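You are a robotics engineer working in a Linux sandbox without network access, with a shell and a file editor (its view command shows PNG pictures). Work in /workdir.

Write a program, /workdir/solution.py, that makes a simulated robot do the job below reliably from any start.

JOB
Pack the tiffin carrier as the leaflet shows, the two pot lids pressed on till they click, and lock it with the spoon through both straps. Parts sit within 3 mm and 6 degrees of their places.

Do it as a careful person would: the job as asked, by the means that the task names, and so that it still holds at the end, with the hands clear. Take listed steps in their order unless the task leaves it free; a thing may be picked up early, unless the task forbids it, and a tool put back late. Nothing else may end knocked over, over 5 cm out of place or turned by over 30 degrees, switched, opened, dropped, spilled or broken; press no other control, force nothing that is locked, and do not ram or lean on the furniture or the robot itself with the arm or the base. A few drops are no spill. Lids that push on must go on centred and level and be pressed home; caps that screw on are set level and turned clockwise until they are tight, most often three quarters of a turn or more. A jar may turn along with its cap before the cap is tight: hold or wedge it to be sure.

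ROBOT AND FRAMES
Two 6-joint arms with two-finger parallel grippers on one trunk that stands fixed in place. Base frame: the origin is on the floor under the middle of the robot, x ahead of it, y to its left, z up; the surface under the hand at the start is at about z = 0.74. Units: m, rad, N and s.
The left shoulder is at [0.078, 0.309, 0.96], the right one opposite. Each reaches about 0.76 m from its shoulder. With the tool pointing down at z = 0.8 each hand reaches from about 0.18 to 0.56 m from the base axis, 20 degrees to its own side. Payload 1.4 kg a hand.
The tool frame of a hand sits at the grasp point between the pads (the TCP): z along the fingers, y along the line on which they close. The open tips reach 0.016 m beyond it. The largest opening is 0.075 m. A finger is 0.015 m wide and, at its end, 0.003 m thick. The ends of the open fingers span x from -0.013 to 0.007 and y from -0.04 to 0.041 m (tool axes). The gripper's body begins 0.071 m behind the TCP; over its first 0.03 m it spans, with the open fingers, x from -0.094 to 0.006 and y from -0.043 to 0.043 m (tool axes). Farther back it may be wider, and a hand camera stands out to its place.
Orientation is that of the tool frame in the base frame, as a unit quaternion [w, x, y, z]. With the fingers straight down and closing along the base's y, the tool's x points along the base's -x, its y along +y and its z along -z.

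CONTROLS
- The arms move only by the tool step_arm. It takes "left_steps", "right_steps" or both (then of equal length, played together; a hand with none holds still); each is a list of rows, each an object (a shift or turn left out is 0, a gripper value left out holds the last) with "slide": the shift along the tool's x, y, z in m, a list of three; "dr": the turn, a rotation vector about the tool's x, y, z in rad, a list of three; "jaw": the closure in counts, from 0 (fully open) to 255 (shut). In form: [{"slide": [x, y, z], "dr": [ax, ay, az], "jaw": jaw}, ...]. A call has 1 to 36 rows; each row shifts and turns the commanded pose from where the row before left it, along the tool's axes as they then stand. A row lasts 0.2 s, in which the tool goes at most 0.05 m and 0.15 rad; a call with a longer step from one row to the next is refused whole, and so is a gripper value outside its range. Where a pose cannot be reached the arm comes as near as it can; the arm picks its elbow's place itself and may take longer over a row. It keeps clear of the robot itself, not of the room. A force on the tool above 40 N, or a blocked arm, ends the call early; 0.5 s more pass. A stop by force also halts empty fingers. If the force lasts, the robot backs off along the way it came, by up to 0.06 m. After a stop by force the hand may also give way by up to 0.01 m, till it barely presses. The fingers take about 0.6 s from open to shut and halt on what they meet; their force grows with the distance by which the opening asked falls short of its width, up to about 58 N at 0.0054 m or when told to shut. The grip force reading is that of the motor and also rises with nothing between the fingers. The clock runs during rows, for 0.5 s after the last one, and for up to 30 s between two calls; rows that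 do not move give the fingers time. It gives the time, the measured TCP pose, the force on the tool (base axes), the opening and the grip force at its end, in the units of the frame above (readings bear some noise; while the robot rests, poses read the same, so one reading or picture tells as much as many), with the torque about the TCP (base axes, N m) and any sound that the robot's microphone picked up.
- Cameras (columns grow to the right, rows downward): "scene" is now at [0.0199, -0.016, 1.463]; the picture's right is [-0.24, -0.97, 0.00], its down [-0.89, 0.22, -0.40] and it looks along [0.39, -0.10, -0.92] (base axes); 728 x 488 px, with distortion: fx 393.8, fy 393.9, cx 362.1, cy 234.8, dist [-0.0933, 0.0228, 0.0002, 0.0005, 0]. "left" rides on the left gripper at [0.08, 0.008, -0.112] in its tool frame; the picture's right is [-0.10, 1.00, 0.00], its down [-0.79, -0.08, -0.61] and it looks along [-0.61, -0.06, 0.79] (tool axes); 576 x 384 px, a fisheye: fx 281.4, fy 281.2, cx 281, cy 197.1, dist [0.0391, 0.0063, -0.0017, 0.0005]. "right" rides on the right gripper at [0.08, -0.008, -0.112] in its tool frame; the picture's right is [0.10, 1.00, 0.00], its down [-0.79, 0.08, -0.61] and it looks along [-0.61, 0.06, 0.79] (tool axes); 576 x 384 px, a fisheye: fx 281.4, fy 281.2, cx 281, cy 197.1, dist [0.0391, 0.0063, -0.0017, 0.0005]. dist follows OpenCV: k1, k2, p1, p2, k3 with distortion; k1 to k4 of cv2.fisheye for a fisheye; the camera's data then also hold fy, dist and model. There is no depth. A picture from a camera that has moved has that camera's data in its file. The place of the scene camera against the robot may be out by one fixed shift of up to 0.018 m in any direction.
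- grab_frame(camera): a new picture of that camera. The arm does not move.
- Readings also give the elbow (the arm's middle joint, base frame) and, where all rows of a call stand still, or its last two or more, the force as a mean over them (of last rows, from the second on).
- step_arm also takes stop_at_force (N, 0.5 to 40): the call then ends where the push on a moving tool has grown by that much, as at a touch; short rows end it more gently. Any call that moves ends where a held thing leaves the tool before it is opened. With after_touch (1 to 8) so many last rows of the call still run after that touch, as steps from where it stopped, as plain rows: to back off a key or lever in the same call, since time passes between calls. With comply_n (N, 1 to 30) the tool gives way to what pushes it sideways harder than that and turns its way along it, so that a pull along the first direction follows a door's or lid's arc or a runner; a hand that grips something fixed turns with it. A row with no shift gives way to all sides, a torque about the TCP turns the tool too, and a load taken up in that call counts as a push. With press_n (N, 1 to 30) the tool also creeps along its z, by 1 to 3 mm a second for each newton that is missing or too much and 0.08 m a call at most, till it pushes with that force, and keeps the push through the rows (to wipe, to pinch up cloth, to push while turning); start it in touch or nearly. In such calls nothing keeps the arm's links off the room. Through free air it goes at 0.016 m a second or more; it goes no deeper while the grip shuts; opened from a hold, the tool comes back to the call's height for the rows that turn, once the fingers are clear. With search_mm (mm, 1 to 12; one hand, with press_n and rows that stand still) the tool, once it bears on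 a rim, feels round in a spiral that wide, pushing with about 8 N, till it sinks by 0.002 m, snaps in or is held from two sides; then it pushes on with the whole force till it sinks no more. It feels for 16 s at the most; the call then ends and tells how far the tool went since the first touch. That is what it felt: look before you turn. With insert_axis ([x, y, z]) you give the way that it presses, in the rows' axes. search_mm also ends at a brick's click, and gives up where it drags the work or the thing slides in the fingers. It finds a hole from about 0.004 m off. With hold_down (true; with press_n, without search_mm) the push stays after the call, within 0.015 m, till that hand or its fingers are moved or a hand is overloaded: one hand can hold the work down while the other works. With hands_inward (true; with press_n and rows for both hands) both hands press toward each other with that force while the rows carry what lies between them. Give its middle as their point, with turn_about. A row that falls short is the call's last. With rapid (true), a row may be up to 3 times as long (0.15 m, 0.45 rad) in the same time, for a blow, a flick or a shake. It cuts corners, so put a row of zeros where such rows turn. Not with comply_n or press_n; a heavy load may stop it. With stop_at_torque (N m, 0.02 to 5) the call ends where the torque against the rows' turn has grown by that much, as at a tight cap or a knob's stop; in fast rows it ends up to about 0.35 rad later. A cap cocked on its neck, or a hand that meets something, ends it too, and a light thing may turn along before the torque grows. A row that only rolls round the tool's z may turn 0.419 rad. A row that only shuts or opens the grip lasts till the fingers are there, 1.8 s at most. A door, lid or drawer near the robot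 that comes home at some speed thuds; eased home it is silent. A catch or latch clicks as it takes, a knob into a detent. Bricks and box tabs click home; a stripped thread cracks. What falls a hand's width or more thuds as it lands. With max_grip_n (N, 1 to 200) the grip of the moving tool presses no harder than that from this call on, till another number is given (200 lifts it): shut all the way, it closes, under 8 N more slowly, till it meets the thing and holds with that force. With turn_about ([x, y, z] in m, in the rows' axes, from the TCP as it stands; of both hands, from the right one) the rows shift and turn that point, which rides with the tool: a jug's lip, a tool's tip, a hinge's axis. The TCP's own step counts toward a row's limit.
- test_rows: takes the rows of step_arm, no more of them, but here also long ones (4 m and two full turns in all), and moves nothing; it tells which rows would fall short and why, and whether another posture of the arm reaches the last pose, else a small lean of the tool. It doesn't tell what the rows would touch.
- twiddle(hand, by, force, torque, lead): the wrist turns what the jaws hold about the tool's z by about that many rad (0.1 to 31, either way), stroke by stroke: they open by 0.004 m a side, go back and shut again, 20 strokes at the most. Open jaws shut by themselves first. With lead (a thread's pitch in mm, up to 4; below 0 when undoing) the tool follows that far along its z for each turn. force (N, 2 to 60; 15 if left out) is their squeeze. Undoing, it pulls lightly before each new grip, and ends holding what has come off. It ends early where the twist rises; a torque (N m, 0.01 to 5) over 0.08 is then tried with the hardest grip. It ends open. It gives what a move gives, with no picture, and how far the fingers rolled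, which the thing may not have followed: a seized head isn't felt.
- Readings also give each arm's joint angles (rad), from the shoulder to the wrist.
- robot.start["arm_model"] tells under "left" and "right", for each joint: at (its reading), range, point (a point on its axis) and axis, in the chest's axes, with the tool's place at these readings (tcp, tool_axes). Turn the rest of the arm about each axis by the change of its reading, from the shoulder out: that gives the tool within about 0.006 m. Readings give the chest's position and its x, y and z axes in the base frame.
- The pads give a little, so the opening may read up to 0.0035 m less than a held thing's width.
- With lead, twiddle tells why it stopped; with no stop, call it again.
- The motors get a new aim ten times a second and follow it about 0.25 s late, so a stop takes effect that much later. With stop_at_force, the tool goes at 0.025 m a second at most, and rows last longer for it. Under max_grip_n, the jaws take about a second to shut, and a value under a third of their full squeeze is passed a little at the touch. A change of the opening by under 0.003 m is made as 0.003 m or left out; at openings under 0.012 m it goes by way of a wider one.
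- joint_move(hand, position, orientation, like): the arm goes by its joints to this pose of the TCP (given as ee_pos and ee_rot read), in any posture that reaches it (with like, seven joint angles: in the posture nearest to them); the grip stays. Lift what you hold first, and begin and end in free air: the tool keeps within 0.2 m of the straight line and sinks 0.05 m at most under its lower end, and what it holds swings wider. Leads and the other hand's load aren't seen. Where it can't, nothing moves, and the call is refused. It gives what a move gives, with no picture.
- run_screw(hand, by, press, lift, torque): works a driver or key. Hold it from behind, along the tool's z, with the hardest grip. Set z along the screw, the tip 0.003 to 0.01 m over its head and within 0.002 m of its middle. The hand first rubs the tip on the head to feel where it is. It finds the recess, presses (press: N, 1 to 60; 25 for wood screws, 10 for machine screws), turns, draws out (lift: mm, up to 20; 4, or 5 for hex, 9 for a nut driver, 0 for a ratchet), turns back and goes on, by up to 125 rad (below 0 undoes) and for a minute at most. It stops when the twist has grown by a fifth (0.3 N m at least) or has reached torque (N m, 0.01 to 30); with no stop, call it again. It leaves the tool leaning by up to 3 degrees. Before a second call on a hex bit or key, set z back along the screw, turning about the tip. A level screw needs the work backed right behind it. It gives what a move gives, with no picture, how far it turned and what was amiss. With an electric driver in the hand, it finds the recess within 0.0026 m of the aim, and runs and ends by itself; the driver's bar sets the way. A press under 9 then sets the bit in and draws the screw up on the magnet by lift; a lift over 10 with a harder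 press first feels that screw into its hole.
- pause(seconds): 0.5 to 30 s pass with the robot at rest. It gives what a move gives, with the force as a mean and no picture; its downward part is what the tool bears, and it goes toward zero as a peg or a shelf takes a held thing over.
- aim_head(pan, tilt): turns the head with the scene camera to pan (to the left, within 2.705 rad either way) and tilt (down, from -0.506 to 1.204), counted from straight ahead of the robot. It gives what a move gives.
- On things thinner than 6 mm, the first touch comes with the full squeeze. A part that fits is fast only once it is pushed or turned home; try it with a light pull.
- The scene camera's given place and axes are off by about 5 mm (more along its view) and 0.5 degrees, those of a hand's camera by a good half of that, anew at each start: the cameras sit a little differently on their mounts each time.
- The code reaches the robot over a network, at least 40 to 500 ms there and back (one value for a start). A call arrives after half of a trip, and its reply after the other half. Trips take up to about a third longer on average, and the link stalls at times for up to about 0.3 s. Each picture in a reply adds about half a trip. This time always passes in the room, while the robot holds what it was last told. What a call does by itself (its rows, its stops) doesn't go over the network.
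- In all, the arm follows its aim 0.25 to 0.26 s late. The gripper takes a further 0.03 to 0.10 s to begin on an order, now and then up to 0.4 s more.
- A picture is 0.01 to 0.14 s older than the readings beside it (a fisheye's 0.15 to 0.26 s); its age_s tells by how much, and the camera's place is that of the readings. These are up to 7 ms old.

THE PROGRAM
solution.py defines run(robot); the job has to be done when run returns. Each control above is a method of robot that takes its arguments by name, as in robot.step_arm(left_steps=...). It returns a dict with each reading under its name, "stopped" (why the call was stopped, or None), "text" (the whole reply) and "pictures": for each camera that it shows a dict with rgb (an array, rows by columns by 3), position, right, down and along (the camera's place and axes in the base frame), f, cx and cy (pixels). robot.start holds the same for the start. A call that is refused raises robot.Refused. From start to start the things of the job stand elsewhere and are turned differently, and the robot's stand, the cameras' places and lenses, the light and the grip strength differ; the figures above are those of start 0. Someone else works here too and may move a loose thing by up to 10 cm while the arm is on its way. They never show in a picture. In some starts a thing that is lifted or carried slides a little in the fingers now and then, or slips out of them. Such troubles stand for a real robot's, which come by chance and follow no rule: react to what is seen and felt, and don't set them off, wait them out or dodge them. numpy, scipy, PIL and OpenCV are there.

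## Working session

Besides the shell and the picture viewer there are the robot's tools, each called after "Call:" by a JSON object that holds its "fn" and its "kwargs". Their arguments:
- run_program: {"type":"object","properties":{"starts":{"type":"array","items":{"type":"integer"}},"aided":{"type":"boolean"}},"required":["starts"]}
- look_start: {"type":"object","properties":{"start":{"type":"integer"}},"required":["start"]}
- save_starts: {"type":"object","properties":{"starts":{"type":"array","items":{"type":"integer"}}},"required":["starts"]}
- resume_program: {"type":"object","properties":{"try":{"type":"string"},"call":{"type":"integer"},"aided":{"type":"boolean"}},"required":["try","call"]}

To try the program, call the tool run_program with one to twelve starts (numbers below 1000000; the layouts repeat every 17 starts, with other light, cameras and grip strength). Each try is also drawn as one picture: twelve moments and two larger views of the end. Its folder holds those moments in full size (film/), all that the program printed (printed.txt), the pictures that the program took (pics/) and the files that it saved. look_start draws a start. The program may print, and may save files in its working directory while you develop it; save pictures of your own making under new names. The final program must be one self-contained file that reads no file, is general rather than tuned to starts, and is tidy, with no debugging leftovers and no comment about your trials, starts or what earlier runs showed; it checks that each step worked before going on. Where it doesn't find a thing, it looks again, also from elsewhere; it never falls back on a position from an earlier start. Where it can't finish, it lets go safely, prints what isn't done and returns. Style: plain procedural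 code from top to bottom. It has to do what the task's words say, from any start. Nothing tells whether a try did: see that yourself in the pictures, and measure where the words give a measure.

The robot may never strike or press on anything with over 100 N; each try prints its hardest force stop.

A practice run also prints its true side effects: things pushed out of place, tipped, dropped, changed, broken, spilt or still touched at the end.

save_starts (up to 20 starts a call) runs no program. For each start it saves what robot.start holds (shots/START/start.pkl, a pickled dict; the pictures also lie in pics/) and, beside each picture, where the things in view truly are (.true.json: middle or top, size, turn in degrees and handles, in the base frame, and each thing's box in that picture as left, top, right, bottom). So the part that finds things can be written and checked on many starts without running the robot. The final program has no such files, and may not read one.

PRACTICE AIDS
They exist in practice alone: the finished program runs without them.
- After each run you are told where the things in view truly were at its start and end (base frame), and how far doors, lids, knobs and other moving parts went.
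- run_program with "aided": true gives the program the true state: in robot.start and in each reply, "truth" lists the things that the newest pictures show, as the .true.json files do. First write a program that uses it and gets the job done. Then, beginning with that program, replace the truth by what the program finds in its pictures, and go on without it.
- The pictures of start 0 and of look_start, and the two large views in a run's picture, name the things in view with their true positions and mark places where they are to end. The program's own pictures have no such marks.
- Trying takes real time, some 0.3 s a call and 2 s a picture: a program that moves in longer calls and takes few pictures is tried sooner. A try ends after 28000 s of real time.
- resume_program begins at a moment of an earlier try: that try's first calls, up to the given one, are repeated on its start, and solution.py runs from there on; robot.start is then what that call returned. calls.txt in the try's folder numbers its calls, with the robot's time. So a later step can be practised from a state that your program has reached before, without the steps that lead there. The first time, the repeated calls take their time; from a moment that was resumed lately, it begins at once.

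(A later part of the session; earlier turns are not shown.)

```bash
cd /workdir; cat src/p3_filter.py
```

```text
# ---------------------------------------------------------------- what is known, and how well
# The filter's state: for each arm the error of its base, its joints' offsets, their bending under
# weight, their present play and the error of its camera's mount; the scene camera's error; and
# for each part a correction of its pose on whatever carries it (table, hand or frame).

BLOCKS = [(hand, item) for hand in SIDE for item in ('base', 'offset', 'bend', 'play', 'mount')] + ['scene', *SHAPES]
AT = {key: slice(6 * i, 6 * i + 6) for i, key in enumerate(BLOCKS)}
SIZE = 6 * len(BLOCKS)
BENDING = np.array([0, 0.1, 0.2, 1, 1, 1])
PLAY = np.array([3, 2, 2, 3.5, 4, 4]) * 1e-3
belief, arms, things = {}, {}, {}


def forget(key, sigma):
    belief['x'][AT[key]] = 0
    belief['P'][AT[key], :] = belief['P'][:, AT[key]] = 0
    doubt(key, sigma)


def doubt(key, sigma, axes=np.eye(4)):
    root = adjoint(axes) * sigma
    belief['P'][AT[key], AT[key]] += root @ root.T


def begin_belief():
    belief.update(x=np.zeros(SIZE), P=np.zeros((SIZE, SIZE)))
    things.clear()
    for hand in SIDE:
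        doubt((hand, 'base'), spread(7, 5, 1.2, 1.2))
        doubt((hand, 'offset'), np.array([15, 20, 20, 35, 35, 35]) * 1e-3)
        doubt((hand, 'bend'), 0.012)
        belief['x'][AT[hand, 'bend']] = 0.01
        doubt((hand, 'play'), PLAY)
        doubt((hand, 'mount'), spread(1.7, 3.7, 0.27, 0.27))
    doubt('scene', spread(11, 13, 0.6, 0.6))


def loosen_play(hand, travel):
    """Joints that have moved may now lie anywhere in their play."""
    at, keep = AT[hand, 'play'], 0.99 * np.exp(-np.abs(travel) / 0.03)
    belief['x'][at] *= keep
    belief['P'][at, :] *= keep[:, None]
    belief['P'][:, at] *= keep
    doubt((hand, 'play'), PLAY * np.sqrt(1 - keep ** 2))


def set_thing(name, carrier, T, sigma):
    """Enters a part at the pose T on its carrier: 'table', a hand, or another part."""
    things[name] = dict(carrier=carrier, pose=T)
    forget(name, sigma)


def set_turned(name, T):
    """Gives a part new axes, at the pose T in its old ones."""
    at, back = AT[name], adjoint(inverse(T))
    things[name]['pose'] = things[name]['pose'] @ to_pose(belief['x'][at]) @ T
    belief['x'][at] = 0
    belief['P'][at, :] = back @ belief['P'][at, :]
    belief['P'][:, at] = belief['P'][:, at] @ back.T
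    for thing in things.values():
        if thing['carrier'] == name:
            thing['pose'] = inverse(T) @ thing['pose']


def base_error(hand):
    return SHOULDER[hand] @ to_pose(belief['x'][AT[hand, 'base']]) @ inverse(SHOULDER[hand])


def load_torques(hand, frames, twists):
    """The joint torques of what the hand carries and of the push that it exerts."""
    point = apply(frames[6], arms[hand]['load_at'][None])[..., 0, :]
    return torques(twists, point, arms[hand]['load'])


def joint_errors(hand, q):
    """True minus read joint angles, and the torques that bend the joints."""
    frames = links(hand, q)
    twists = joint_twists(hand, frames)
    bending = BENDING * (own_weight(frames, twists) + load_torques(hand, frames, twists))
    x = belief['x']
    return x[AT[hand, 'offset']] + x[AT[hand, 'play']] + x[AT[hand, 'bend']] * bending, bending


def readings_for(hand, T):
    """The joint readings at which the tool truly has the pose T."""
    q = joints_for(hand, inverse(base_error(hand)) @ T)
    return q - joint_errors(hand, q)[0]


def true_links(hand, q):
    base = base_error(hand)
    return [base @ F for F in links(hand, q + joint_errors(hand, q)[0])]


def located(name):
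    """The pose of a hand, a part or the table, and how it moves with the filter's state."""
    J = np.zeros((6, SIZE))
    if name == 'table':
        return shift(z=TABLE), J
    if name in SIDE:
        frames = true_links(name, arms[name]['q'])
        twists = joint_twists(name, frames).T
        J[:, AT[name, 'base']] = adjoint(SHOULDER[name])
        J[:, AT[name, 'offset']] = J[:, AT[name, 'play']] = twists
        J[:, AT[name, 'bend']] = twists * joint_errors(name, arms[name]['q'])[1]
        return frames[6], J
    return carried(located(things[name]['carrier']), things[name]['pose'], name)


def carried(carrier, pose, key):
    T = carrier[0] @ pose @ to_pose(belief['x'][AT[key]])
    J = carrier[1].copy()
    J[:, AT[key]] += adjoint(T)
    return T, J


def pose_of(name):
    return located(name)[0]


def relative(name, reference):
    return inverse(pose_of(reference)) @ pose_of(name)


def uncertainty(name, reference):
    """Standard deviations of a part's pose against another, in the part's own axes."""
    T, J = located(name)
    J = adjoint(inverse(T)) @ (J - located(reference)[1])
    return np.sqrt(np.abs(np.diag(J @ belief['P'] @ J.T)))


def standing(name, sideways, yaw_deg):
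    """The doubt about a part that stands on the table; the spoon may lie on its rest or beside it."""
    return spread(sideways, 0.2, 0.1, yaw_deg) + SHAPES[name].get('unsteady', 0)


def lay_flat(name):
    """Tells the filter that a part stands level on the table."""
    T, J = located(name)
    J = (adjoint(inverse(T)) @ J)[2:5]
    level = shift(z=TABLE - T[2, 3]) @ upright(T)
    gain = belief['P'] @ J.T @ np.linalg.inv(J @ belief['P'] @ J.T + np.diag(standing(name, 0, 0)[2:5] ** 2))
    belief['x'] += gain @ to_six(inverse(T) @ level)[2:5]
    belief['P'] -= gain @ J @ belief['P']


# ---------------------------------------------------------------- pictures

def prepare(picture, camera):
    picture = dict(picture, camera=camera)
    picture['image'] = cv2.GaussianBlur(picture['rgb'].astype(np.float32), (0, 0), 0.8)
    picture['given'] = shift(*picture['position'])
    axes = np.column_stack([picture['right'], picture['down'], picture['along']])
    picture['given'][:3, :3] = Rotation.from_matrix(axes).as_matrix()
    return picture


def camera_located(picture):
    if picture['camera'] == 'scene':
        return carried((np.eye(4), np.zeros((6, SIZE))), picture['given'], 'scene')
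    hand = picture['camera']
    return carried(located(hand), MOUNT[hand], (hand, 'mount'))


def project(picture, X):
    k = picture['dist']
    if picture['model'] == 'fisheye':
        r = np.hypot(X[..., 0], X[..., 1]) + 1e-12
        t = np.arctan2(r, X[..., 2])
        scale = t * np.polyval([k[3], k[2], k[1], k[0], 1], np.minimum(t * t, 2.5)) / r
        x, y = X[..., 0] * scale, X[..., 1] * scale
    else:
        a, b = np.moveaxis(X[..., :2] / np.maximum(X[..., 2:], 1e-3), -1, 0)
        r2 = a * a + b * b
        scale = np.polyval([k[4], k[1], k[0], 1], r2)
        x = a * scale + 2 * k[2] * a * b + k[3] * (r2 + 2 * a * a)
        y = b * scale + k[2] * (r2 + 2 * b * b) + 2 * k[3] * a * b
    return np.stack([picture['f'] * x + picture['cx'], picture['fy'] * y + picture['cy']], -1)


def sample(image, uv):
    return cv2.remap(image, np.clip(uv, -9, 9999).astype(np.float32), None, cv2.INTER_LINEAR)


def open_view(picture):
    """Pixels that show the room: inside the lens's circle and clear of the camera's own hand."""
    rows, columns = picture['rgb'].shape[:2]
    clear = np.zeros((rows, columns), np.uint8)
    clear[3:-3, 3:-3] = 1
    hand = picture['camera']
    if hand in SIDE:
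        v, u = np.indices(clear.shape)
        clear[np.hypot(u - picture['cx'], v - picture['cy']) > 1.06 * picture['f']] = 0
        if picture.get('fingers'):
            return clear
        eye = inverse(MOUNT[hand] @ to_pose(belief['x'][AT[hand, 'mount']]))
        for piece, aside in hand_pieces(arms[hand]['width']):
            uv = project(picture, apply(eye @ shift(y=aside), piece['outline']))
            cv2.fillConvexPoly(clear, cv2.convexHull(uv.round().astype(np.int32)), 0)
    return cv2.erode(clear, np.ones((5, 5), np.uint8))


def crosses_convex(planes, start, ends):
    """Which of the lines from start to the ends pass through a convex piece."""
    a, b = planes[:, :3] @ start + planes[:, 3], ends @ planes[:, :3].T + planes[:, 3]
    at = a / (a - b + 1e-12)
    enters = np.where(a > 0, np.where(b > 0, 2, at), 0).max(1)
    leaves = np.where((a <= 0) & (b > 0), at, 1).min(1)
    return enters < leaves


def crosses_shape(shape, start, ends):
    start, ends = start / MM, ends / MM
    way, hit = ends - start, np.zeros(len(ends), bool)
    for radius, z in shape.get('discs', ()):
        t = (z - start[2]) / (way[:, 2] + 1e-9)
        hit |= (t > 0) & (t < 1) & (np.linalg.norm(start[:2] + t[:, None] * way[:, :2], axis=1) < radius)
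    for radius, low, high in shape.get('walls', ()):
        a, b = (way[:, :2] ** 2).sum(1) + 1e-9, way[:, :2] @ start[:2]
        root = b * b - a * (start[:2] @ start[:2] - radius ** 2)
        for t in (-b + np.sqrt(np.abs(root)) * np.array([[-1], [1]])) / a:
            z = start[2] + t * way[:, 2]
            hit |= (root > 0) & (t > 0) & (t < 1) & (z > low) & (z < high)
    for low, high in shape.get('boxes', ()):
        hit |= crosses_convex(np.c_[np.vstack([-np.eye(3), np.eye(3)]), np.r_[low, np.negative(high)]], start, ends)
    return hit


def rod_distance(points, starts, ends):
    """Distances from points (..., n, 3) to rods (..., m, 3), as (..., n, m)."""
    way = (ends - starts)[..., None, :, :]
    to = points[..., :, None, :] - starts[..., None, :, :]
    t = np.clip((to * way).sum(-1) / ((way * way).sum(-1) + 1e-12), 0, 1)
    return np.linalg.norm(to - t[..., None] * way, axis=-1)


def blockers(camera):
    """Everything that can stand in a camera's view, with its present pose."""
    parts = {name: inverse(pose_of(name)) for name in things}
    hands = [(hand, true_links(hand, arms[hand]['q'])) for hand in SIDE if hand != camera]
    return parts, hands


def hidden(points, eye, in_view):
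    ends = points + unit(eye - points) * 1.5 * MM
    hit = np.zeros(len(points), bool)
    middle = points.mean(0, keepdims=True)
    extent = np.linalg.norm(points - middle, axis=1).max()
    for name, back in in_view[0].items():
        shape, local = SHAPES[name], apply(back, np.vstack([eye, middle]))
        if rod_distance(UP[None] * shape['height'] * MM / 2, local[:1], local[1:]) < extent + 0.14:
            hit |= crosses_shape(shape, local[0], apply(back, ends))
    for hand, frames in in_view[1]:
        for piece, aside in hand_pieces(arms[hand]['width']):
            back = inverse(frames[6] @ shift(y=aside))
            hit |= crosses_convex(piece['planes'] - (0, 0, 0, 2 * MM), apply(back, eye[None])[0], apply(back, ends))
        starts, stops, radii = arm_rods(hand, frames)
        balls = (starts + np.linspace(0, 1, 8)[:, None, None] * (stops - starts)).reshape(-1, 3)
        hit |= (rod_distance(balls, eye[None], ends) < np.tile(radii, 8)[:, None] + 3 * MM).any(0)
    return hit


def outline_of(name):
    on_table = name not in things or things[name]['carrier'] == 'table'
    return SHAPES[name]['edges' if on_table or 'aloft' not in SHAPES[name] else 'aloft']


def facing(edges, T):
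    """The edge samples that a camera can see on a lone part whose pose in it is T."""
    view = unit(inverse(T)[:3, 3] - edges[:, :3])
    return ((edges[:, 6:9] * view).sum(1) > 0) & ((edges[:, 15] == 0) | ((edges[:, 9:12] * view).sum(1) <= 0))


def in_picture(picture, edges, T):
    """Pixels and outward normals of edge samples, and their shift by a small motion of the part."""
    X = apply(T, edges[:, :3])
    uv = project(picture, X)
    slope = np.stack([project(picture, X + 1e-5 * axis) - uv for axis in np.eye(3)], -1) / 1e-5
    tangent, outward = [(slope @ (edges[:, i:i + 3] @ T[:3, :3].T)[..., None])[..., 0] for i in (3, 9)]
    normal = unit(tangent[:, ::-1] * (1, -1))
    normal *= np.where((normal * outward).sum(1) < 0, -1, 1)[:, None]
    along = (normal[:, None] @ slope)[:, 0]
    return uv + normal * edges[:, 17:18], normal, np.hstack([along, np.cross(X, along)]), slope


def visible_edges(picture, edges, T, eye, in_view):
    edges = edges[facing(edges, T)]
    X = apply(T, edges[:, :3])
    edges = edges[(X[:, 2] > 0.02) & (sample(picture['clear'], project(picture, X)[None])[0] > 0)] if len(X) else edges
    if len(edges) and in_view:
        edges = edges[~hidden(apply(eye @ T, edges[:, :3]), eye[:3, 3], in_view)]
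    return against_background(edges, eye @ T, eye[:3, 3]) if in_view else edges


def against_background(edges, T, eye):
    """Steel is known to be brighter than the table only; before wall or leaflet any contrast counts."""
    ray = apply(T, edges[:, :3]) - eye
    behind = eye + ray * ((TABLE - eye[2]) / np.minimum(ray[:, 2], -1e-6))[:, None]
    off_table = (behind[:, 0] > 0.62) | (behind[:, 0] < STAND_FRONT) | (behind[:, 1] < -0.75)
    silhouette = ((edges[:, 9:12] @ T[:3, :3].T) * ray).sum(1) > 0
    edges = edges.copy()
    edges[off_table & silhouette & (edges[:, 12] == 1), 12] = 0
    return edges


def contrast(picture, edges, uv, normal, half):
    """The step in colour across each edge sample, at the pixels uv (samples, places, 2)."""
    across = half * normal.reshape(len(uv), -1, 2)
    step = sample(picture['image'], uv - across) - sample(picture['image'], uv + across)
    colour = edges[:, None, 12:15]
    return np.where(colour.any(-1), (step * colour).sum(-1), np.linalg.norm(step, axis=-1) * 0.7)


def best_shifts(picture, edges, uv, normal, scatter):
    """The few shifts in the picture, within the expected scatter, that suit an outline best."""
    reach = np.clip(3.5 * np.sqrt(np.diag(scatter)), 2, 50)
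    stride = 1.0 if reach.max() < 15 else 1.5
    us, vs = [np.arange(-int(r / stride), int(r / stride) + 1) * stride for r in reach]
    shifts = np.column_stack(grid(us, vs))
    few = slice(None, None, len(edges) // 70 + 1)
    steps = contrast(picture, edges[few], uv[few, None] + shifts, normal[few], 1.5)
    weight = np.where(edges[few, 16], 1, 0.4)
    score = weight @ np.tanh(steps / 20) / weight.sum()
    score -= 0.01 * ((shifts @ np.linalg.inv(scatter + np.eye(2))) * shifts).sum(1)
    score = score.reshape(len(us), len(vs)).astype(np.float32)
    peaks = np.flatnonzero(score >= cv2.dilate(score, np.ones((5, 5), np.uint8)))
    return shifts[peaks[np.argsort(-score.ravel()[peaks])[:3]]]


def edge_offsets(picture, edges, uv, normal, reach):
    """How far along its normal each sample's edge is found, and how clearly (0 to 1)."""
    offsets = np.arange(-reach - 0.5, reach + 0.6, 0.5)
    steps = contrast(picture, edges, uv[:, None] + normal[:, None] * offsets[:, None], normal, 0.6)
    middle = steps[:, 1:-1]
    peaks = np.where((middle >= steps[:, :-2]) & (middle >= steps[:, 2:]), middle, 0)
    best = np.argmax(np.sqrt(np.maximum(peaks, 0)) * np.exp(-0.7 * (offsets[1:-1] / reach) ** 2), 1)
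    rows = np.arange(len(edges))
    a, b, c = steps[rows, best], steps[rows, best + 1], steps[rows, best + 2]
    place = offsets[best + 1] + 0.5 * np.clip(0.5 * (a - c) / (a - 2 * b + c - 1e-9), -0.5, 0.5)
    return place, np.clip((peaks[rows, best] - 2.5) / 4, 0, 1)


def fit_outline(picture, edges, T, prior, motion, reaches):
    """Refines the small motion that lays an outline on its edges; prior is its covariance."""
    for reach in reaches:
        uv, normal, J, _ = in_picture(picture, edges, to_pose(motion) @ T)
        offset, clarity = edge_offsets(picture, edges, uv, normal, reach)
        # blur widens or shifts a whole outline a little: three nuisance terms allow for that
        nuisance = np.c_[0.3 * np.ones(len(uv)), 0.12 * normal]
        A, wanted, residual = np.hstack([J, nuisance]), offset + J @ motion, offset
        covariance = np.eye(9)
        covariance[:6, :6] = prior
        for scale in (0.6 * reach, 0.35 * reach, 0.3 * reach):
            weight = clarity / (1 + (residual / scale) ** 2) ** 2 / 0.45 ** 2
            H, b = A.T @ (A * weight[:, None]), A.T @ (weight * wanted)
            pull = np.linalg.solve(np.eye(9) + H @ covariance, b)
            residual = wanted - A @ covariance @ pull
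        motion = (covariance @ pull)[:6]
    through = H[:6, 6:] @ np.linalg.inv(H[6:, 6:] + np.eye(3))
    found = clarity * (np.abs(residual) < 0.8)
    needed = edges[:, 16] if edges[:, 16].sum() >= 10 else np.ones(len(edges))
    return dict(motion=motion, H=H[:6, :6] - through @ H[6:, :6], pull=pull[:6], surprise=pull[:6] @ motion,
                found=found.sum(), share=found @ needed / needed.sum(), edges=edges, residual=residual, hits=found)


def match(picture, edges, where, in_view):
    """Looks for an outline near where the filter expects it; None if too little of it is in view."""
    eye, eye_slope = camera_located(picture)
    T = inverse(eye) @ where[0]
    J = adjoint(inverse(eye)) @ (where[1] - eye_slope)
    prior = J @ belief['P'] @ J.T
    seen = visible_edges(picture, edges, T, eye, in_view)
    if len(seen) < 14:
        return None
    uv, normal, normal_slope, slope = in_picture(picture, seen, T)
    X = apply(T, seen[:, :3])
    drift = np.concatenate([slope, np.cross(X[:, None], slope)], -1).mean(0)
    scatter = drift @ prior @ drift.T
    wobble = np.sqrt(((normal_slope @ prior) * normal_slope).sum(1).max())
    starts, reaches = [np.zeros(6)], (2.5, 2, 1.5)
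    if wobble > 1.0:
        gain = prior @ drift.T @ np.linalg.inv(scatter + 0.1 * np.eye(2))
        starts += [gain @ step for step in best_shifts(picture, seen, uv, normal, scatter)]
        reaches = (6, 4, 3, 2) if wobble > 3 else (3, 2)
    fits = [fit_outline(picture, seen, T, prior, start, reaches) for start in starts]
    fit = max(fits, key=lambda f: f['found'] * (1 - 0.005 * f['surprise']))
    if wobble > 1.0:
        seen = visible_edges(picture, edges, to_pose(fit['motion']) @ T, eye, None)
        if len(seen) and in_view:
            seen = against_background(seen[~hidden(apply(eye @ T, seen[:, :3]), eye[:3, 3], in_view)], eye @ T, eye[:3, 3])
        if len(seen) < 14:
            return None
        fit = fit_outline(picture, seen, T, prior, fit['motion'], (2, 1.5))
    return dict(fit, J=J, prior=prior, pose=to_pose(fit['motion']) @ T)


def refit(picture, name, pose, sigma, in_view):
    """Fits a part's outline from a guess at its pose in the room, whatever the filter holds of it."""
    eye = camera_located(picture)[0]
    T = inverse(eye) @ pose
    prior = adjoint(T) @ np.diag(sigma ** 2) @ adjoint(T).T
    others = ({other: entry for other, entry in in_view[0].items() if other != name}, in_view[1])
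    others[0][name] = inverse(pose)
    seen = visible_edges(picture, outline_of(name), T, eye, others)
    if len(seen) < 14:
        return dict(found=0, share=0)
    fit = fit_outline(picture, seen, T, prior, np.zeros(6), (4, 3, 2, 1.5))
    return dict(fit, pose=to_pose(fit['motion']) @ T, place=eye @ to_pose(fit['motion']) @ T)


def likeliest(picture, name, poses, edges, count):
    """Of many poses of a part in the room, the few distinct ones whose edges meet the most contrast."""
    Ts = inverse(camera_located(picture)[0]) @ poses
    uv, ahead, out = [np.swapaxes(project(picture, apply(Ts, edges[:, :3] + step)), 0, 1)
                      for step in (0, 1e-4 * edges[:, 3:6], 1e-4 * edges[:, 9:12])]
    normal = unit((ahead - uv)[..., ::-1] * (1, -1))
    normal *= np.sign((normal * (out - uv)).sum(-1, keepdims=True))
    score = (np.tanh(contrast(picture, edges, uv, normal, 1.5) / 20) * sample(picture['clear'], uv)).sum(0)
    chosen = []
    for _ in range(count):
        chosen.append(np.argmax(score))
        score[np.linalg.norm(uv - uv[:, chosen[-1:]], axis=-1).mean(0) < 4] = -np.inf
    return poses[chosen]


def after_slip(picture, name, in_view):
    """The best fit of a held part, had it slid or swung between the fingers."""
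    hand, T = pose_of(things[name]['carrier']) @ PINCH, pose_of(name)
    along, up, swing = grid(np.linspace(-1, 1, 17), np.linspace(-1, 1, 9), np.linspace(-1, 1, 7))
    slid = shift(0.012 * along * (name not in TIERS), 0, 0.008 * up) @ turn('y', 12 * DEG * swing)
    poses = hand @ slid @ inverse(hand) @ T @ turn('z', 16 * DEG * along * (name in TIERS))
    eye = camera_located(picture)[0]
    seen = visible_edges(picture, outline_of(name), inverse(eye) @ T, eye, in_view)
    guesses = likeliest(picture, name, poses, seen, 3) if len(seen) >= 14 else []
    return max((refit(picture, name, guess, spread(2, 2, 2, 3), in_view) for guess in guesses),
               key=lambda fit: fit['found'], default=dict(found=0))


def absorb(fit):
    spill = belief['P'] @ fit['J'].T
    belief['x'] += spill @ fit['pull']
    P = belief['P'] - spill @ np.linalg.solve(np.eye(6) + fit['H'] @ fit['prior'], fit['H']) @ spill.T
    belief['P'] = (P + P.T) / 2


def misses(fit):
    return len(fit['edges']) - fit['found']


def convincing(fit, share=0.55):
    return fit is not None and fit['share'] > share and fit['found'] > 12 and fit['surprise'] < 30


def study(picture):
    """Updates the filter from a picture; tells for each part in view whether it was found."""
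    picture['clear'] = open_view(picture)
    eye = camera_located(picture)[0]

    def prominence(name):
        X = apply(inverse(eye) @ pose_of(name), np.zeros((1, 3)))[0]
        return min(SHAPES[name]['radius'], 57) / np.linalg.norm(X) / (1 + 500 * uncertainty(name, 'table')[2])

    verdict, in_view = {}, blockers(picture['camera'])
    for name in sorted((name for name in things if not things[name].get('covered')), key=prominence, reverse=True):
        fit = match(picture, outline_of(name), located(name), in_view)
        hand = things[name]['carrier']
        if hand == picture['camera'] and fit is not None and misses(fit) > 6:
            other = after_slip(picture, name, in_view)
            if other['found'] > 1.08 * fit['found'] + 9 and other['share'] > 0.55 and misses(other) < misses(fit) - 6:
                note_slip(name, fit, other)
                set_thing(name, hand, inverse(pose_of(hand)) @ other['place'], spread(1.5, 1.5, 1.5, 1.5))
                in_view = blockers(hand)
                fit = match(picture, outline_of(name), located(name), in_view)
        if fit is not None:
            verdict[name] = dict(fit, good=convincing(fit, 0.55 if outline_of(name) is SHAPES[name]['edges'] else 0.4))
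            if verdict[name]['good']:
                absorb(fit)
                in_view = blockers(picture['camera']) if fit['surprise'] > 1 else in_view
    return verdict


def study_fingers(picture):
    """Finds how a camera sits on its hand, from the outline of the open fingers."""
    hand = picture['camera']
    picture['clear'] = open_view(dict(picture, fingers=True))
    fit = match(picture, finger_edges(hand), located(hand), None)
    if convincing(fit):
        absorb(fit)
    return fit


def note_slip(name, fit, other):
    print('   SLIP', name, round(fit['found']), round(other['found']), (to_six(inverse(pose_of(name)) @ other['place']) * (1e3, 1e3, 1e3, 57, 57, 57)).round(1))
```

```bash
cd /workdir; cat src/p4_plan.py src/p5_move.py
```

```text
# ---------------------------------------------------------------- room to move
# Paths are arrays of joint readings. A cargo is a part's name with its pose in the hand.

FAR = 0.06
LEVERS = np.array([0.45, 0.45, 0.4, 0.22, 0.17, 0.1])
STAND_FRONT, STAND_TOP = 0.16, 0.86
room = {}


def balls(points, radius=0.0):
    return np.column_stack([points, np.broadcast_to(radius, len(points))])


def arm_balls(hand, q):
    frames = true_links(hand, q)
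    starts, ends, radii = arm_rods(hand, frames)
    along = starts + np.linspace(0, 1, 7)[:, None, None] * (ends - starts)
    fingers = [apply(frames[6] @ shift(y=aside), piece['corners']) for piece, aside in hand_pieces(arms[hand]['width'])]
    return np.vstack([balls(along.reshape(-1, 3), np.tile(radii, 7) + 0.01), balls(np.vstack(fingers), 0.02)])


def surroundings(without=()):
    """Balls (x, y, z, radius) that stand for all things in the room but the arms and the named parts."""
    neck = balls(block_points((-20,), (0,), np.arange(900, 1500, 50)), 0.075)
    parts = [balls(apply(pose_of(name), SHAPES[name]['points'])) for name in things if name not in without]
    return np.vstack([room['clutter'], neck] + parts)


def off_stand(hand, frames, corners):
    """The gap between an arm and the slab that the robot's shoulders stand on."""
    starts, ends, radii = arm_rods(hand, frames)
    points = np.concatenate([apply(frames[6], corners), starts[:, 1:], ends[:, 1:]], 1)
    gaps = np.maximum(points[..., 0] - STAND_FRONT, points[..., 2] - STAND_TOP) - 0.003
    return (gaps - np.r_[np.zeros(len(corners)), radii[1:], radii[1:]]).min(1)


def clearance(hand, path, width, others, cargo=None, ground=None):
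    """How near the arm, the hand and its cargo come to anything, at each point of a path."""
    frames = true_links(hand, path)
    starts, ends, radii = arm_rods(hand, frames)
    corners = np.vstack([piece['corners'] + (0, aside, 0) for piece, aside in hand_pieces(width)])
    body = apply(frames[6], corners)
    gap = np.minimum(off_stand(hand, frames, corners), off_stand(hand, links(hand, path), corners))
    gap = np.minimum(np.minimum(gap, FAR), body[..., 1].min(1) - room['wall'])
    for end in (starts[:, 1:], ends[:, 1:]):
        above = np.minimum(end[..., 2] - (ground or TABLE), end[..., 1] - room['wall'])
        gap = np.minimum(gap, (above - radii[1:]).min(1))
    if ground:
        gap = np.minimum(gap, body[..., 2].min(1) - ground)
    foot = starts[:, :1] - (0, 0, 0.07)
    outer = np.concatenate([body, ends[:, -1:]], 1)
    own = rod_distance(outer, np.concatenate([foot, starts[:, :1]], 1), np.concatenate([starts[:, :1], ends[:, :1]], 1))
    gap = np.minimum(gap, own.min((1, 2)) - 0.075)
    for i in range(len(radii)):
        span = np.vstack([starts[:, i], ends[:, i]])
        reach = (radii[i] + FAR + others[:, 3])[:, None]
        near = others[((others[:, :3] > span.min(0) - reach) & (others[:, :3] < span.max(0) + reach)).all(1)]
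        if len(near):
            distance = rod_distance(near[:, :3], starts[:, i:i + 1], ends[:, i:i + 1])[..., 0]
            gap = np.minimum(gap, (distance - near[:, 3]).min(1) - radii[i])
    local = apply(inverse(frames[6]), others[:, :3])
    local[..., 1] = np.abs(local[..., 1])
    at, which = np.nonzero((np.abs(local - (-0.045, 0, -0.034)) - others[:, 3:] < np.array([52, 65, 50]) * MM + FAR).all(-1))
    near = local[at, which]
    inside = [((near - (0, aside, 0)) @ piece['planes'][:, :3].T + piece['planes'][:, 3]).max(1)
              for piece, aside in [(PALM, 0)] + [(piece, width / 2) for piece in FINGERS[1]]]
    np.minimum.at(gap, at, np.min(inside, 0) - others[which, 3])
    if cargo:
        shape, T = SHAPES[cargo[0]], frames[6] @ cargo[1]
        local = apply(inverse(T), others[:, :3]) / MM
        local[..., 0] = np.maximum(np.abs(local[..., 0]) - shape['radius'] + shape['girth'], 0)
        aside = np.linalg.norm(local[..., :2], axis=-1) - shape['girth']
        beyond = np.maximum(aside, np.abs(local[..., 2] - shape['height'] / 2) - shape['height'] / 2) * MM
        front = np.maximum(T[:, 0, 3] - shape['radius'] * MM - STAND_FRONT, T[:, 2, 3] - STAND_TOP)
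        own = rod_distance(T[:, None, :3, 3], starts[:, :1], ends[:, :1])[:, 0, 0] - shape['radius'] * MM - 0.06
        gap = np.min([gap, (beyond - others[:, 3]).min(1), front, own, T[:, 2, 3] - ground,
                      T[:, 1, 3] - shape['radius'] * MM - room['wall']], 0)
    return gap


def straight(hand, poses, step=0.008):
    """The path along straight lines through the given poses of the tool."""
    way = [poses[0]]
    for a, b in zip(poses, poses[1:]):
        motion = to_six(inverse(a) @ b)
        count = int(max(np.linalg.norm(motion[:3]), 0.2 * np.linalg.norm(motion[3:])) / step) + 1
        way += [a @ to_pose(motion * (i + 1) / count) for i in range(count)]
    return readings_for(hand, np.array(way))


def levelled(hand, path, cargo):
    if cargo is None:
        return path
    T = true_links(hand, path)[6] @ cargo[1]
    return readings_for(hand, shift(*T[:, :3, 3].T) @ turn('z', heading(T)) @ inverse(cargo[1]))


def travel(a, b):
    return np.linalg.norm((a - b) * LEVERS, axis=-1)


def blend(hand, a, b, cargo):
    """From one posture to another by the joints, with the cargo kept level on the way."""
    share = np.linspace(0, 1, int(travel(a, b) / 0.015) + 3)[:, None]
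    path = levelled(hand, a + share * (b - a), cargo)
    return path + (1 - share) * (a - path[0]) + share * (b - path[-1])


def route(hand, start, goal, width, cargo=None):
    """A free path between two postures: the shortest over waypoints above them and strewn between."""
    others = np.vstack([surroundings(cargo[:1] if cargo else ()), arm_balls(OTHER[hand], arms[OTHER[hand]]['q'])])
    nodes = ends = np.array([start, goal])
    tight = clearance(hand, ends, width, others, cargo, room['ground'])
    tools = true_links(hand, ends)[6]

    def slack(path, margin):
        away = np.linalg.norm(true_links(hand, path)[6][:, None, :3, 3] - tools[:, :3, 3], axis=-1)
        wanted = np.minimum(margin, (tight - 0.003 + 8 * margin * np.maximum(away - 0.015, 0)).min(1))
        return np.minimum(0.2 * (joint_room(path) - min(0.03, joint_room(ends).min() - 0.01)),
                          clearance(hand, path, width, others, cargo, room['ground']) - wanted)

    for count, margin in ((30, 0.024), (120, 0.022), (200, 0.016), (200, 0.01)):
        rise = np.repeat(np.arange(0.03, 0.3, 0.03), 2)
        above = readings_for(hand, shift(z=rise) @ np.tile(tools, (len(rise) // 2, 1, 1)))
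        between = start + rng.uniform(-0.1, 1.1, (count, 6)).mean(1, keepdims=True) * (goal - start)
        between = np.where(rng.random((count, 1)) < 0.5, between, ends[rng.integers(2, size=count)])
        offsets = rng.normal((-0.03, 0, 0.08), (0.06, 0.06, 0.09), (count, 3))
        strewn = readings_for(hand, shift(*offsets.T) @ true_links(hand, between + rng.normal(0, 0.15, (count, 6)))[6])
        fresh = levelled(hand, np.vstack([above, strewn]), cargo)
        nodes = np.vstack([nodes, fresh[slack(fresh, margin) > 0]])
        cost, legs, scaled = travel(nodes[:, None], nodes) + 0.03, {}, nodes * LEVERS
        for _ in range(30 + count // 2):
            before = dijkstra(cost, indices=0, return_predecessors=True)[1]
            if before[1] < 0:
                break
            chain = [1]
            while chain[0] != 0:
                chain.insert(0, before[chain[0]])
            for i, j in zip(chain, chain[1:]):
                if (i, j) not in legs:
                    legs[i, j] = blend(hand, nodes[i], nodes[j], cargo)
                    free = slack(legs[i, j], margin)
                    if free.min() < 0 or np.abs(np.diff(legs[i, j], axis=0)).max() > 0.35:
                        worst = scaled[i] + np.argmin(free) / (len(free) - 1) * (scaled[j] - scaled[i])
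                        cost[rod_distance(worst[None], scaled[:, None], scaled[None])[:, 0] < -1.5 * free.min()] = np.inf
                        cost[i, j] = cost[j, i] = np.inf
                        break
            else:
                return np.vstack([start[None]] + [legs[pair][1:] for pair in zip(chain, chain[1:])])
    raise Trouble(f'no free way for the {hand} hand')


# ---------------------------------------------------------------- where to take hold

def grasps(name):
    """Poses of the tool on a part, with their cost: the camera sees best with little lean."""
    shape = SHAPES[name]
    around, yaw, roll, lean = grid(shape.get('around', (0,)), shape.get('facings', (0,)), shape.get('rolls', (0,)),
                                   range(-32, 57, 8))
    poses = (turn('z', around * DEG) @ shift(*np.array(shape['hold']) * MM) @ turn('x', roll * DEG)
             @ pointing(yaw * DEG, lean * DEG) @ inverse(PINCH))
    return poses, (np.maximum(0, lean - 12) / 18) ** 2 + (np.minimum(0, lean) / 25) ** 2 + (roll / 20) ** 2 + (around / 90) ** 2


def likenesses(name):
    """The turns about its axis that leave a part looking the same."""
    return turn('z', np.arange(0, 2 * np.pi - 0.01, SHAPES[name].get('period', 10 * DEG)))


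def opening(name):
    return min(0.075, (SHAPES[name]['thickness'] + 2 * SHAPES[name]['spare']) * MM)


def strain(path):
    """The cost of postures near the ends of the joints' travel or with a nearly straight elbow."""
    return (np.maximum(0, 1 - joint_room(path) / 0.3) ** 2 + np.maximum(0, 4.5 - (path[..., 2] - CRANK) / 0.2) ** 2
            + 0.05 * path[..., 5] ** 2)


def options(name, poses, hands=HANDS, grasp=None):
    """The least cost of leading a part through poses, by hand, grasp and likeness of the part."""
    tools, own = grasps(name) if grasp is None else (grasp[None], np.zeros(1))
    ways = poses @ likenesses(name)[:, None]
    least = np.full((2, len(tools), len(ways)), np.inf)
    for hand in hands:
        keys = readings_for(hand, ways @ tools[:, None, None])
        least[HANDS.index(hand)] = np.where(joint_room(keys).min(-1) > 0.06, strain(keys).max(-1) + own[:, None] / 2, np.inf)
    return dict(name=name, ways=ways, tools=tools, least=least, known={}, others=surroundings((name,)))


def full_cost(option, key):
    """The cost of a hand and grasp with regard to what stands around, and the part's last pose."""
    if key not in option['known']:
        hand, grasp, width = HANDS[key[0]], option['tools'][key[1]], opening(option['name'])
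        costs, best = option['least'][key], (np.inf, None)
        for i in np.argsort(costs):
            if costs[i] >= best[0]:
                break
            way = option['ways'][i]
            keys = readings_for(hand, way @ grasp)
            own = balls(apply(way[-1], SHAPES[option['name']]['points']))
            gap = min(clearance(hand, keys, width, option['others']).min(),
                      0.006 + clearance(hand, keys[-1:], width, own)[0])
            if gap > 0.002:
                path = straight(hand, way @ grasp, 0.015)
                gap = min(gap, clearance(hand, path, width, option['others']).min())
                cost = costs[i] + 3 * max(0, 1 - gap / 0.014) ** 2
                if gap > 0.002 and cost < best[0] and np.abs(np.diff(path, axis=0)).max() < 0.3:
                    best = (cost, way[-1])
        option['known'][key] = best
    return option['known'][key]


def pair_bounds(first, last):
    return first['least'].min(-1) + last['least'].min(-1)


def best_leg(first, last, limit=np.inf):
    """The cheapest hand and grasp that serve at both ends of a leg."""
    bounds, best = pair_bounds(first, last), dict(cost=limit)
    for key in zip(*np.unravel_index(np.argsort(bounds, None), bounds.shape)):
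        if bounds[key] >= best['cost']:
            break
        cost, end = full_cost(last, key)
        if cost < best['cost'] and cost + full_cost(first, key)[0] < best['cost']:
            best = dict(cost=cost + full_cost(first, key)[0], hand=HANDS[key[0]], grasp=last['tools'][key[1]],
                        start=full_cost(first, key)[1], end=end)
    return best if 'hand' in best else dict(cost=np.inf)


def vantage(hand, target, along, others):
    """A posture from which a hand's camera looks at a point from a little above, and from the side of a heading."""
    yaw, distance = grid(np.arange(0, 360, 4) * DEG, np.arange(0.22, 0.42, 0.02))
    eyes = shift(*target) @ pointing(yaw, 63 * DEG) @ shift(z=-distance)
    postures = readings_for(hand, shift(*eyes[:, :3, 3].T) @ pointing(yaw, 46 * DEG) @ shift(*-MOUNT[hand][:3, 3]))
    costs = strain(postures) + ((np.abs(wrap(yaw - along)) - 70 * DEG) / 0.5) ** 2 + (distance - 0.22) / 0.06
    free = (joint_room(postures) > 0.06) & (clearance(hand, postures, 0.075, others, ground=room['ground']) > 0.025)
    if not free.any():
        raise Trouble(f'the {hand} hand has no place to watch from')
    return postures[np.argmin(np.where(free, costs, np.inf))]


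def free_spots(name, near, count, reserved=()):
    """Places on the table with room for a part, the nearest to a point first."""
    spots = np.column_stack(grid(np.arange(0.2, 0.6, 0.01), np.arange(-0.6, 0.4, 0.01)))
    others = np.vstack([surroundings((name,)), *reserved])
    gap = (cdist(spots, others[:, :2]) - others[:, 3]).min(1)
    gap = np.minimum(gap, spots[:, 0] - STAND_FRONT) - SHAPES[name]['radius'] * MM
    costs = np.where(gap > 0.01, np.linalg.norm(spots - near, axis=1) + 2 * np.maximum(0, 0.03 - gap), np.inf)
    chosen = []
    while len(chosen) < count and costs.min() < np.inf:
        chosen.append(spots[np.argmin(costs)])
        costs[np.linalg.norm(spots - chosen[-1], axis=1) < 0.04] = np.inf
    return chosen


# ---------------------------------------------------------------- moving the arms
# A joint trails its aim by its friction and gives way to loads; the aims sent make up for both.

STIFFNESS = np.array([80, 80, 80, 10, 10, 10])
FRICTION = np.array([4, 4, 4, 6, 6, 5]) * 1e-3
JITTER = np.array([2.2, 3, 3, 2.5, 2.2, 2.2]) * 1e-3
PARKED = np.array([-1.45, -0.38, 1.76, 1.25, 1.57, 0])
SUBSETS = np.array(list(itertools.product((0, 1), repeat=6)))


def read_arms(reply):
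    """Takes the joints' readings, made finer by the reading of the tool's position."""
    for hand, arm in arms.items():
        q = np.delete(reply[hand + '_joint angles'], 2)
        frames = links(hand, q)
        tool = frames[6][:3, 3]
        J = adjoint(shift(*-tool))[:3] @ joint_twists(hand, frames).T
        q = q + J.T @ np.linalg.solve(J @ J.T + 0.01 * np.eye(3), reply[hand + '_ee_pos'] - tool)
        loosen_play(hand, q - arm.get('q', q))
        arm.update(q=q, width=reply[hand + '_gripper_width'])


def begin_arms(robot):
    for hand in SIDE:
        arms[hand] = dict(load=np.zeros(3), load_at=np.zeros(3), bias=np.zeros(6), gap=0.075)
    read_arms(robot.start)
    for hand in SIDE:
        take_aim(robot, hand)


def take_aim(robot, hand):
    """Sets the arm's aim to where it stands, so that the aim is known."""
    arm = arms[hand]
    aim = aims_for(hand, arm['q'], np.zeros(6), arm['load'])
    T = links(hand, aim)[6]
    arm.update(aim=aim, way=np.zeros(6))
    read_arms(robot.joint_move(hand=hand, position=T[:3, 3].tolist(),
                               orientation=np.roll(Rotation.from_matrix(T[:3, :3]).as_quat(), 1).tolist()))


def aims_for(hand, q, way, load):
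    """The aims at which joints that move the given way (1, -1 or 0) come to rest at q under a load."""
    arm, frames = arms[hand], links(hand, q)
    twists = joint_twists(hand, frames)
    borne = torques(twists, apply(frames[6], arm['load_at'][None])[..., 0, :], load)
    friction = FRICTION + 0.09 * np.abs(borne + own_weight(frames, twists)) / STIFFNESS
    return np.clip(q + arm['bias'] + way * friction - borne / STIFFNESS, LOWEST + 0.002, HIGHEST - 0.002)


def paced(path, speed):
    """A path as rows of 0.2 s that speed up and slow down smoothly."""
    along = np.r_[0, np.cumsum(np.maximum(travel(path[1:], path[:-1]), 0.2 * np.abs(np.diff(path, axis=0)).max(1)))]
    count = int(along[-1] / (0.2 * speed) + 0.7) + 1
    pace = np.minimum(np.minimum(np.arange(1, count + 3), np.arange(count + 2, 0, -1)), 3) if count > 1 else np.ones(1)
    marks = along[-1] * np.cumsum(pace) / pace.sum()
    return np.column_stack([np.interp(marks, along, joint) for joint in path.T])


def rows_to(hand, aims):
    """The rows that lead from the present aim through the given ones."""
    rows, T = [], links(hand, arms[hand]['aim'])[6]
    for goal in links(hand, aims)[6]:
        step = to_six(inverse(T) @ goal)
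        for left in range(int(max(np.linalg.norm(step[:3]) / 0.048, np.linalg.norm(step[3:]) / 0.145)) + 1, 0, -1):
            step = to_six(inverse(T) @ goal) / left
            rows.append(dict(slide=step[:3].tolist(), dr=step[3:].tolist()))
            T = T @ to_pose(step)
    arms[hand]['aim'] = aims[-1]
    return rows + [{}, {}]


def send(robot, hand, rows, **options):
    """Plays rows and notes any click; a stop by force ends the step."""
    for first in range(0, len(rows), 36):
        reply = robot.step_arm(**{hand + '_steps': rows[first:first + 36]}, **options)
        read_arms(reply)
        arms[hand]['clicked'] = arms[hand].get('clicked') or any(word in reply.get('heard', '') for word in ('snap', 'click'))
        if reply['stopped'] or 'out of reach' in reply['text']:
            take_aim(robot, hand)
            raise Trouble(f'the {hand} hand was stopped: {reply["stopped"] or "out of reach"}')
    return reply


def learn_bias(hand, wanted, moved):
    """Joints that fell short of where they were sent, or went beyond it, will do much the same next time."""
    arm = arms[hand]
    short = wanted - arm['q']
    unhindered = np.abs(short).max() < 0.018
    arm['bias'] = np.clip(0.92 * arm['bias'] + 0.55 * unhindered * moved * np.clip(short, -0.008, 0.008), -0.012, 0.012)


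def jaw_for(gap):
    return int(np.clip(round(255 - gap / 0.075 * 247), 0, 255)) if gap < 0.075 else 0


def drive(robot, hand, path, speed=0.2, load=None, gap=None):
    """Follows a path, while the load borne and the fingers' opening go over to new values."""
    arm, free = arms[hand], load is None
    goals = paced(np.vstack([arm['q'], path]), speed)
    load = arm['load'] if free else np.array(load, float)
    if len(goals) < 4 and np.linalg.norm(load - arm['load']) > 1:
        goals = np.vstack([goals, goals[[-1, -1, -1]]])
    loads = arm['load'] + np.linspace(0, 1, len(goals) + 1)[1:, None] * (load - arm['load'])
    ways, last = [np.zeros(6)], arm['q']
    for q in goals:
        moving = np.abs(q - last) > 0.0012
        ways.append(np.where(moving, np.sign(q - last), ways[-1]))
        last = np.where(moving, q, last)
    rows = rows_to(hand, aims_for(hand, goals, np.array(ways[1:]), loads))
    if gap is not None and gap != arm['gap']:
        rows[0] = dict(rows[0], jaw=jaw_for(gap))
        arm['gap'] = gap
    arm.update(load=load, wanted=goals[-1])
    send(robot, hand, rows)
    learn_bias(hand, goals[-1], free * 0.6 * np.abs(ways[-1]))


def nudge(robot, hand, step, free=True):
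    """A small step of some joints; the others get their aims set so that they stay where they are."""
    arm = arms[hand]
    wanted = arm['wanted'] = arm['q'] + step
    goals = np.linspace(arm['q'], wanted, int(travel(arm['q'], wanted) / 0.012) + 2)[1:]
    send(robot, hand, rows_to(hand, aims_for(hand, goals, np.sign(step), arm['load'])))
    learn_bias(hand, wanted, free * np.abs(np.sign(step)))


def best_step(hand, nose, goal, tolerance):
    """The joint step that best brings a pose on the hand to a goal; every joint moved adds its jitter."""
    frames = true_links(hand, arms[hand]['q'])
    miss = to_six(inverse(goal) @ frames[6] @ nose) / tolerance
    J = adjoint(inverse(goal)) @ joint_twists(hand, frames).T / tolerance[:, None] * SUBSETS[:, None]
    steps = np.linalg.solve(np.swapaxes(J, 1, 2) @ J + 100 * np.eye(6), (-miss @ J)[..., None])
    costs = ((miss + (J @ steps)[..., 0]) ** 2).sum(1) + 0.5 * ((J * JITTER) ** 2).sum((1, 2))
    return steps[np.argmin(costs), :, 0] * (np.abs(miss).max() > 1)


def settle(robot, hand, nose, goal, tolerance, tries=4):
    """Nudges until the readings put a pose on the hand at its goal; tells whether it was there already."""
    for count in range(tries):
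        step = best_step(hand, nose, goal, tolerance)
        if not step.any():
            return count == 0
        nudge(robot, hand, step)
    return False


def fingers(robot, hand, gap, **options):
    arms[hand]['gap'] = gap
    send(robot, hand, [dict(jaw=jaw_for(gap)), {}, {}], **options)


def cargo_of(hand):
    return next(((name, relative(name, hand)) for name in things if things[name]['carrier'] == hand), None)


def go(robot, hand, goal, gap=None):
    """Takes a free way to a posture."""
    arm, cargo = arms[hand], cargo_of(hand)
    path = route(hand, arm['q'], goal, max(arm['width'], gap or 0), cargo)
    drive(robot, hand, path, 0.12 if cargo else 0.2, gap=gap)


def slide(robot, hand, poses, speed=0.06, load=None):
    """Goes straight through the given poses of the tool."""
    drive(robot, hand, straight(hand, [pose_of(hand), *poses])[1:], speed, load)


def park(robot, hand):
    if travel(arms[hand]['q'], PARKED) > 0.03:
        go(robot, hand, PARKED, 0.075)


def picture_of(robot, camera):
    return prepare(robot.grab_frame(camera=camera)['pictures'][camera], camera)


def look(robot, *cameras):
    """Studies a new picture from each camera; tells for each part in view how well it was found."""
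    for name, thing in things.items():
        if thing['carrier'] in SIDE:
            doubt(name, SHAPES[name].get('creep', spread(0.5, 0.5, 0.5, 0.5)), relative(thing['carrier'], name) @ PINCH)
    fits = [entry for camera in cameras for entry in study(picture_of(robot, camera)).items()]
    return dict(sorted(fits, key=lambda entry: entry[1]['good']))
```

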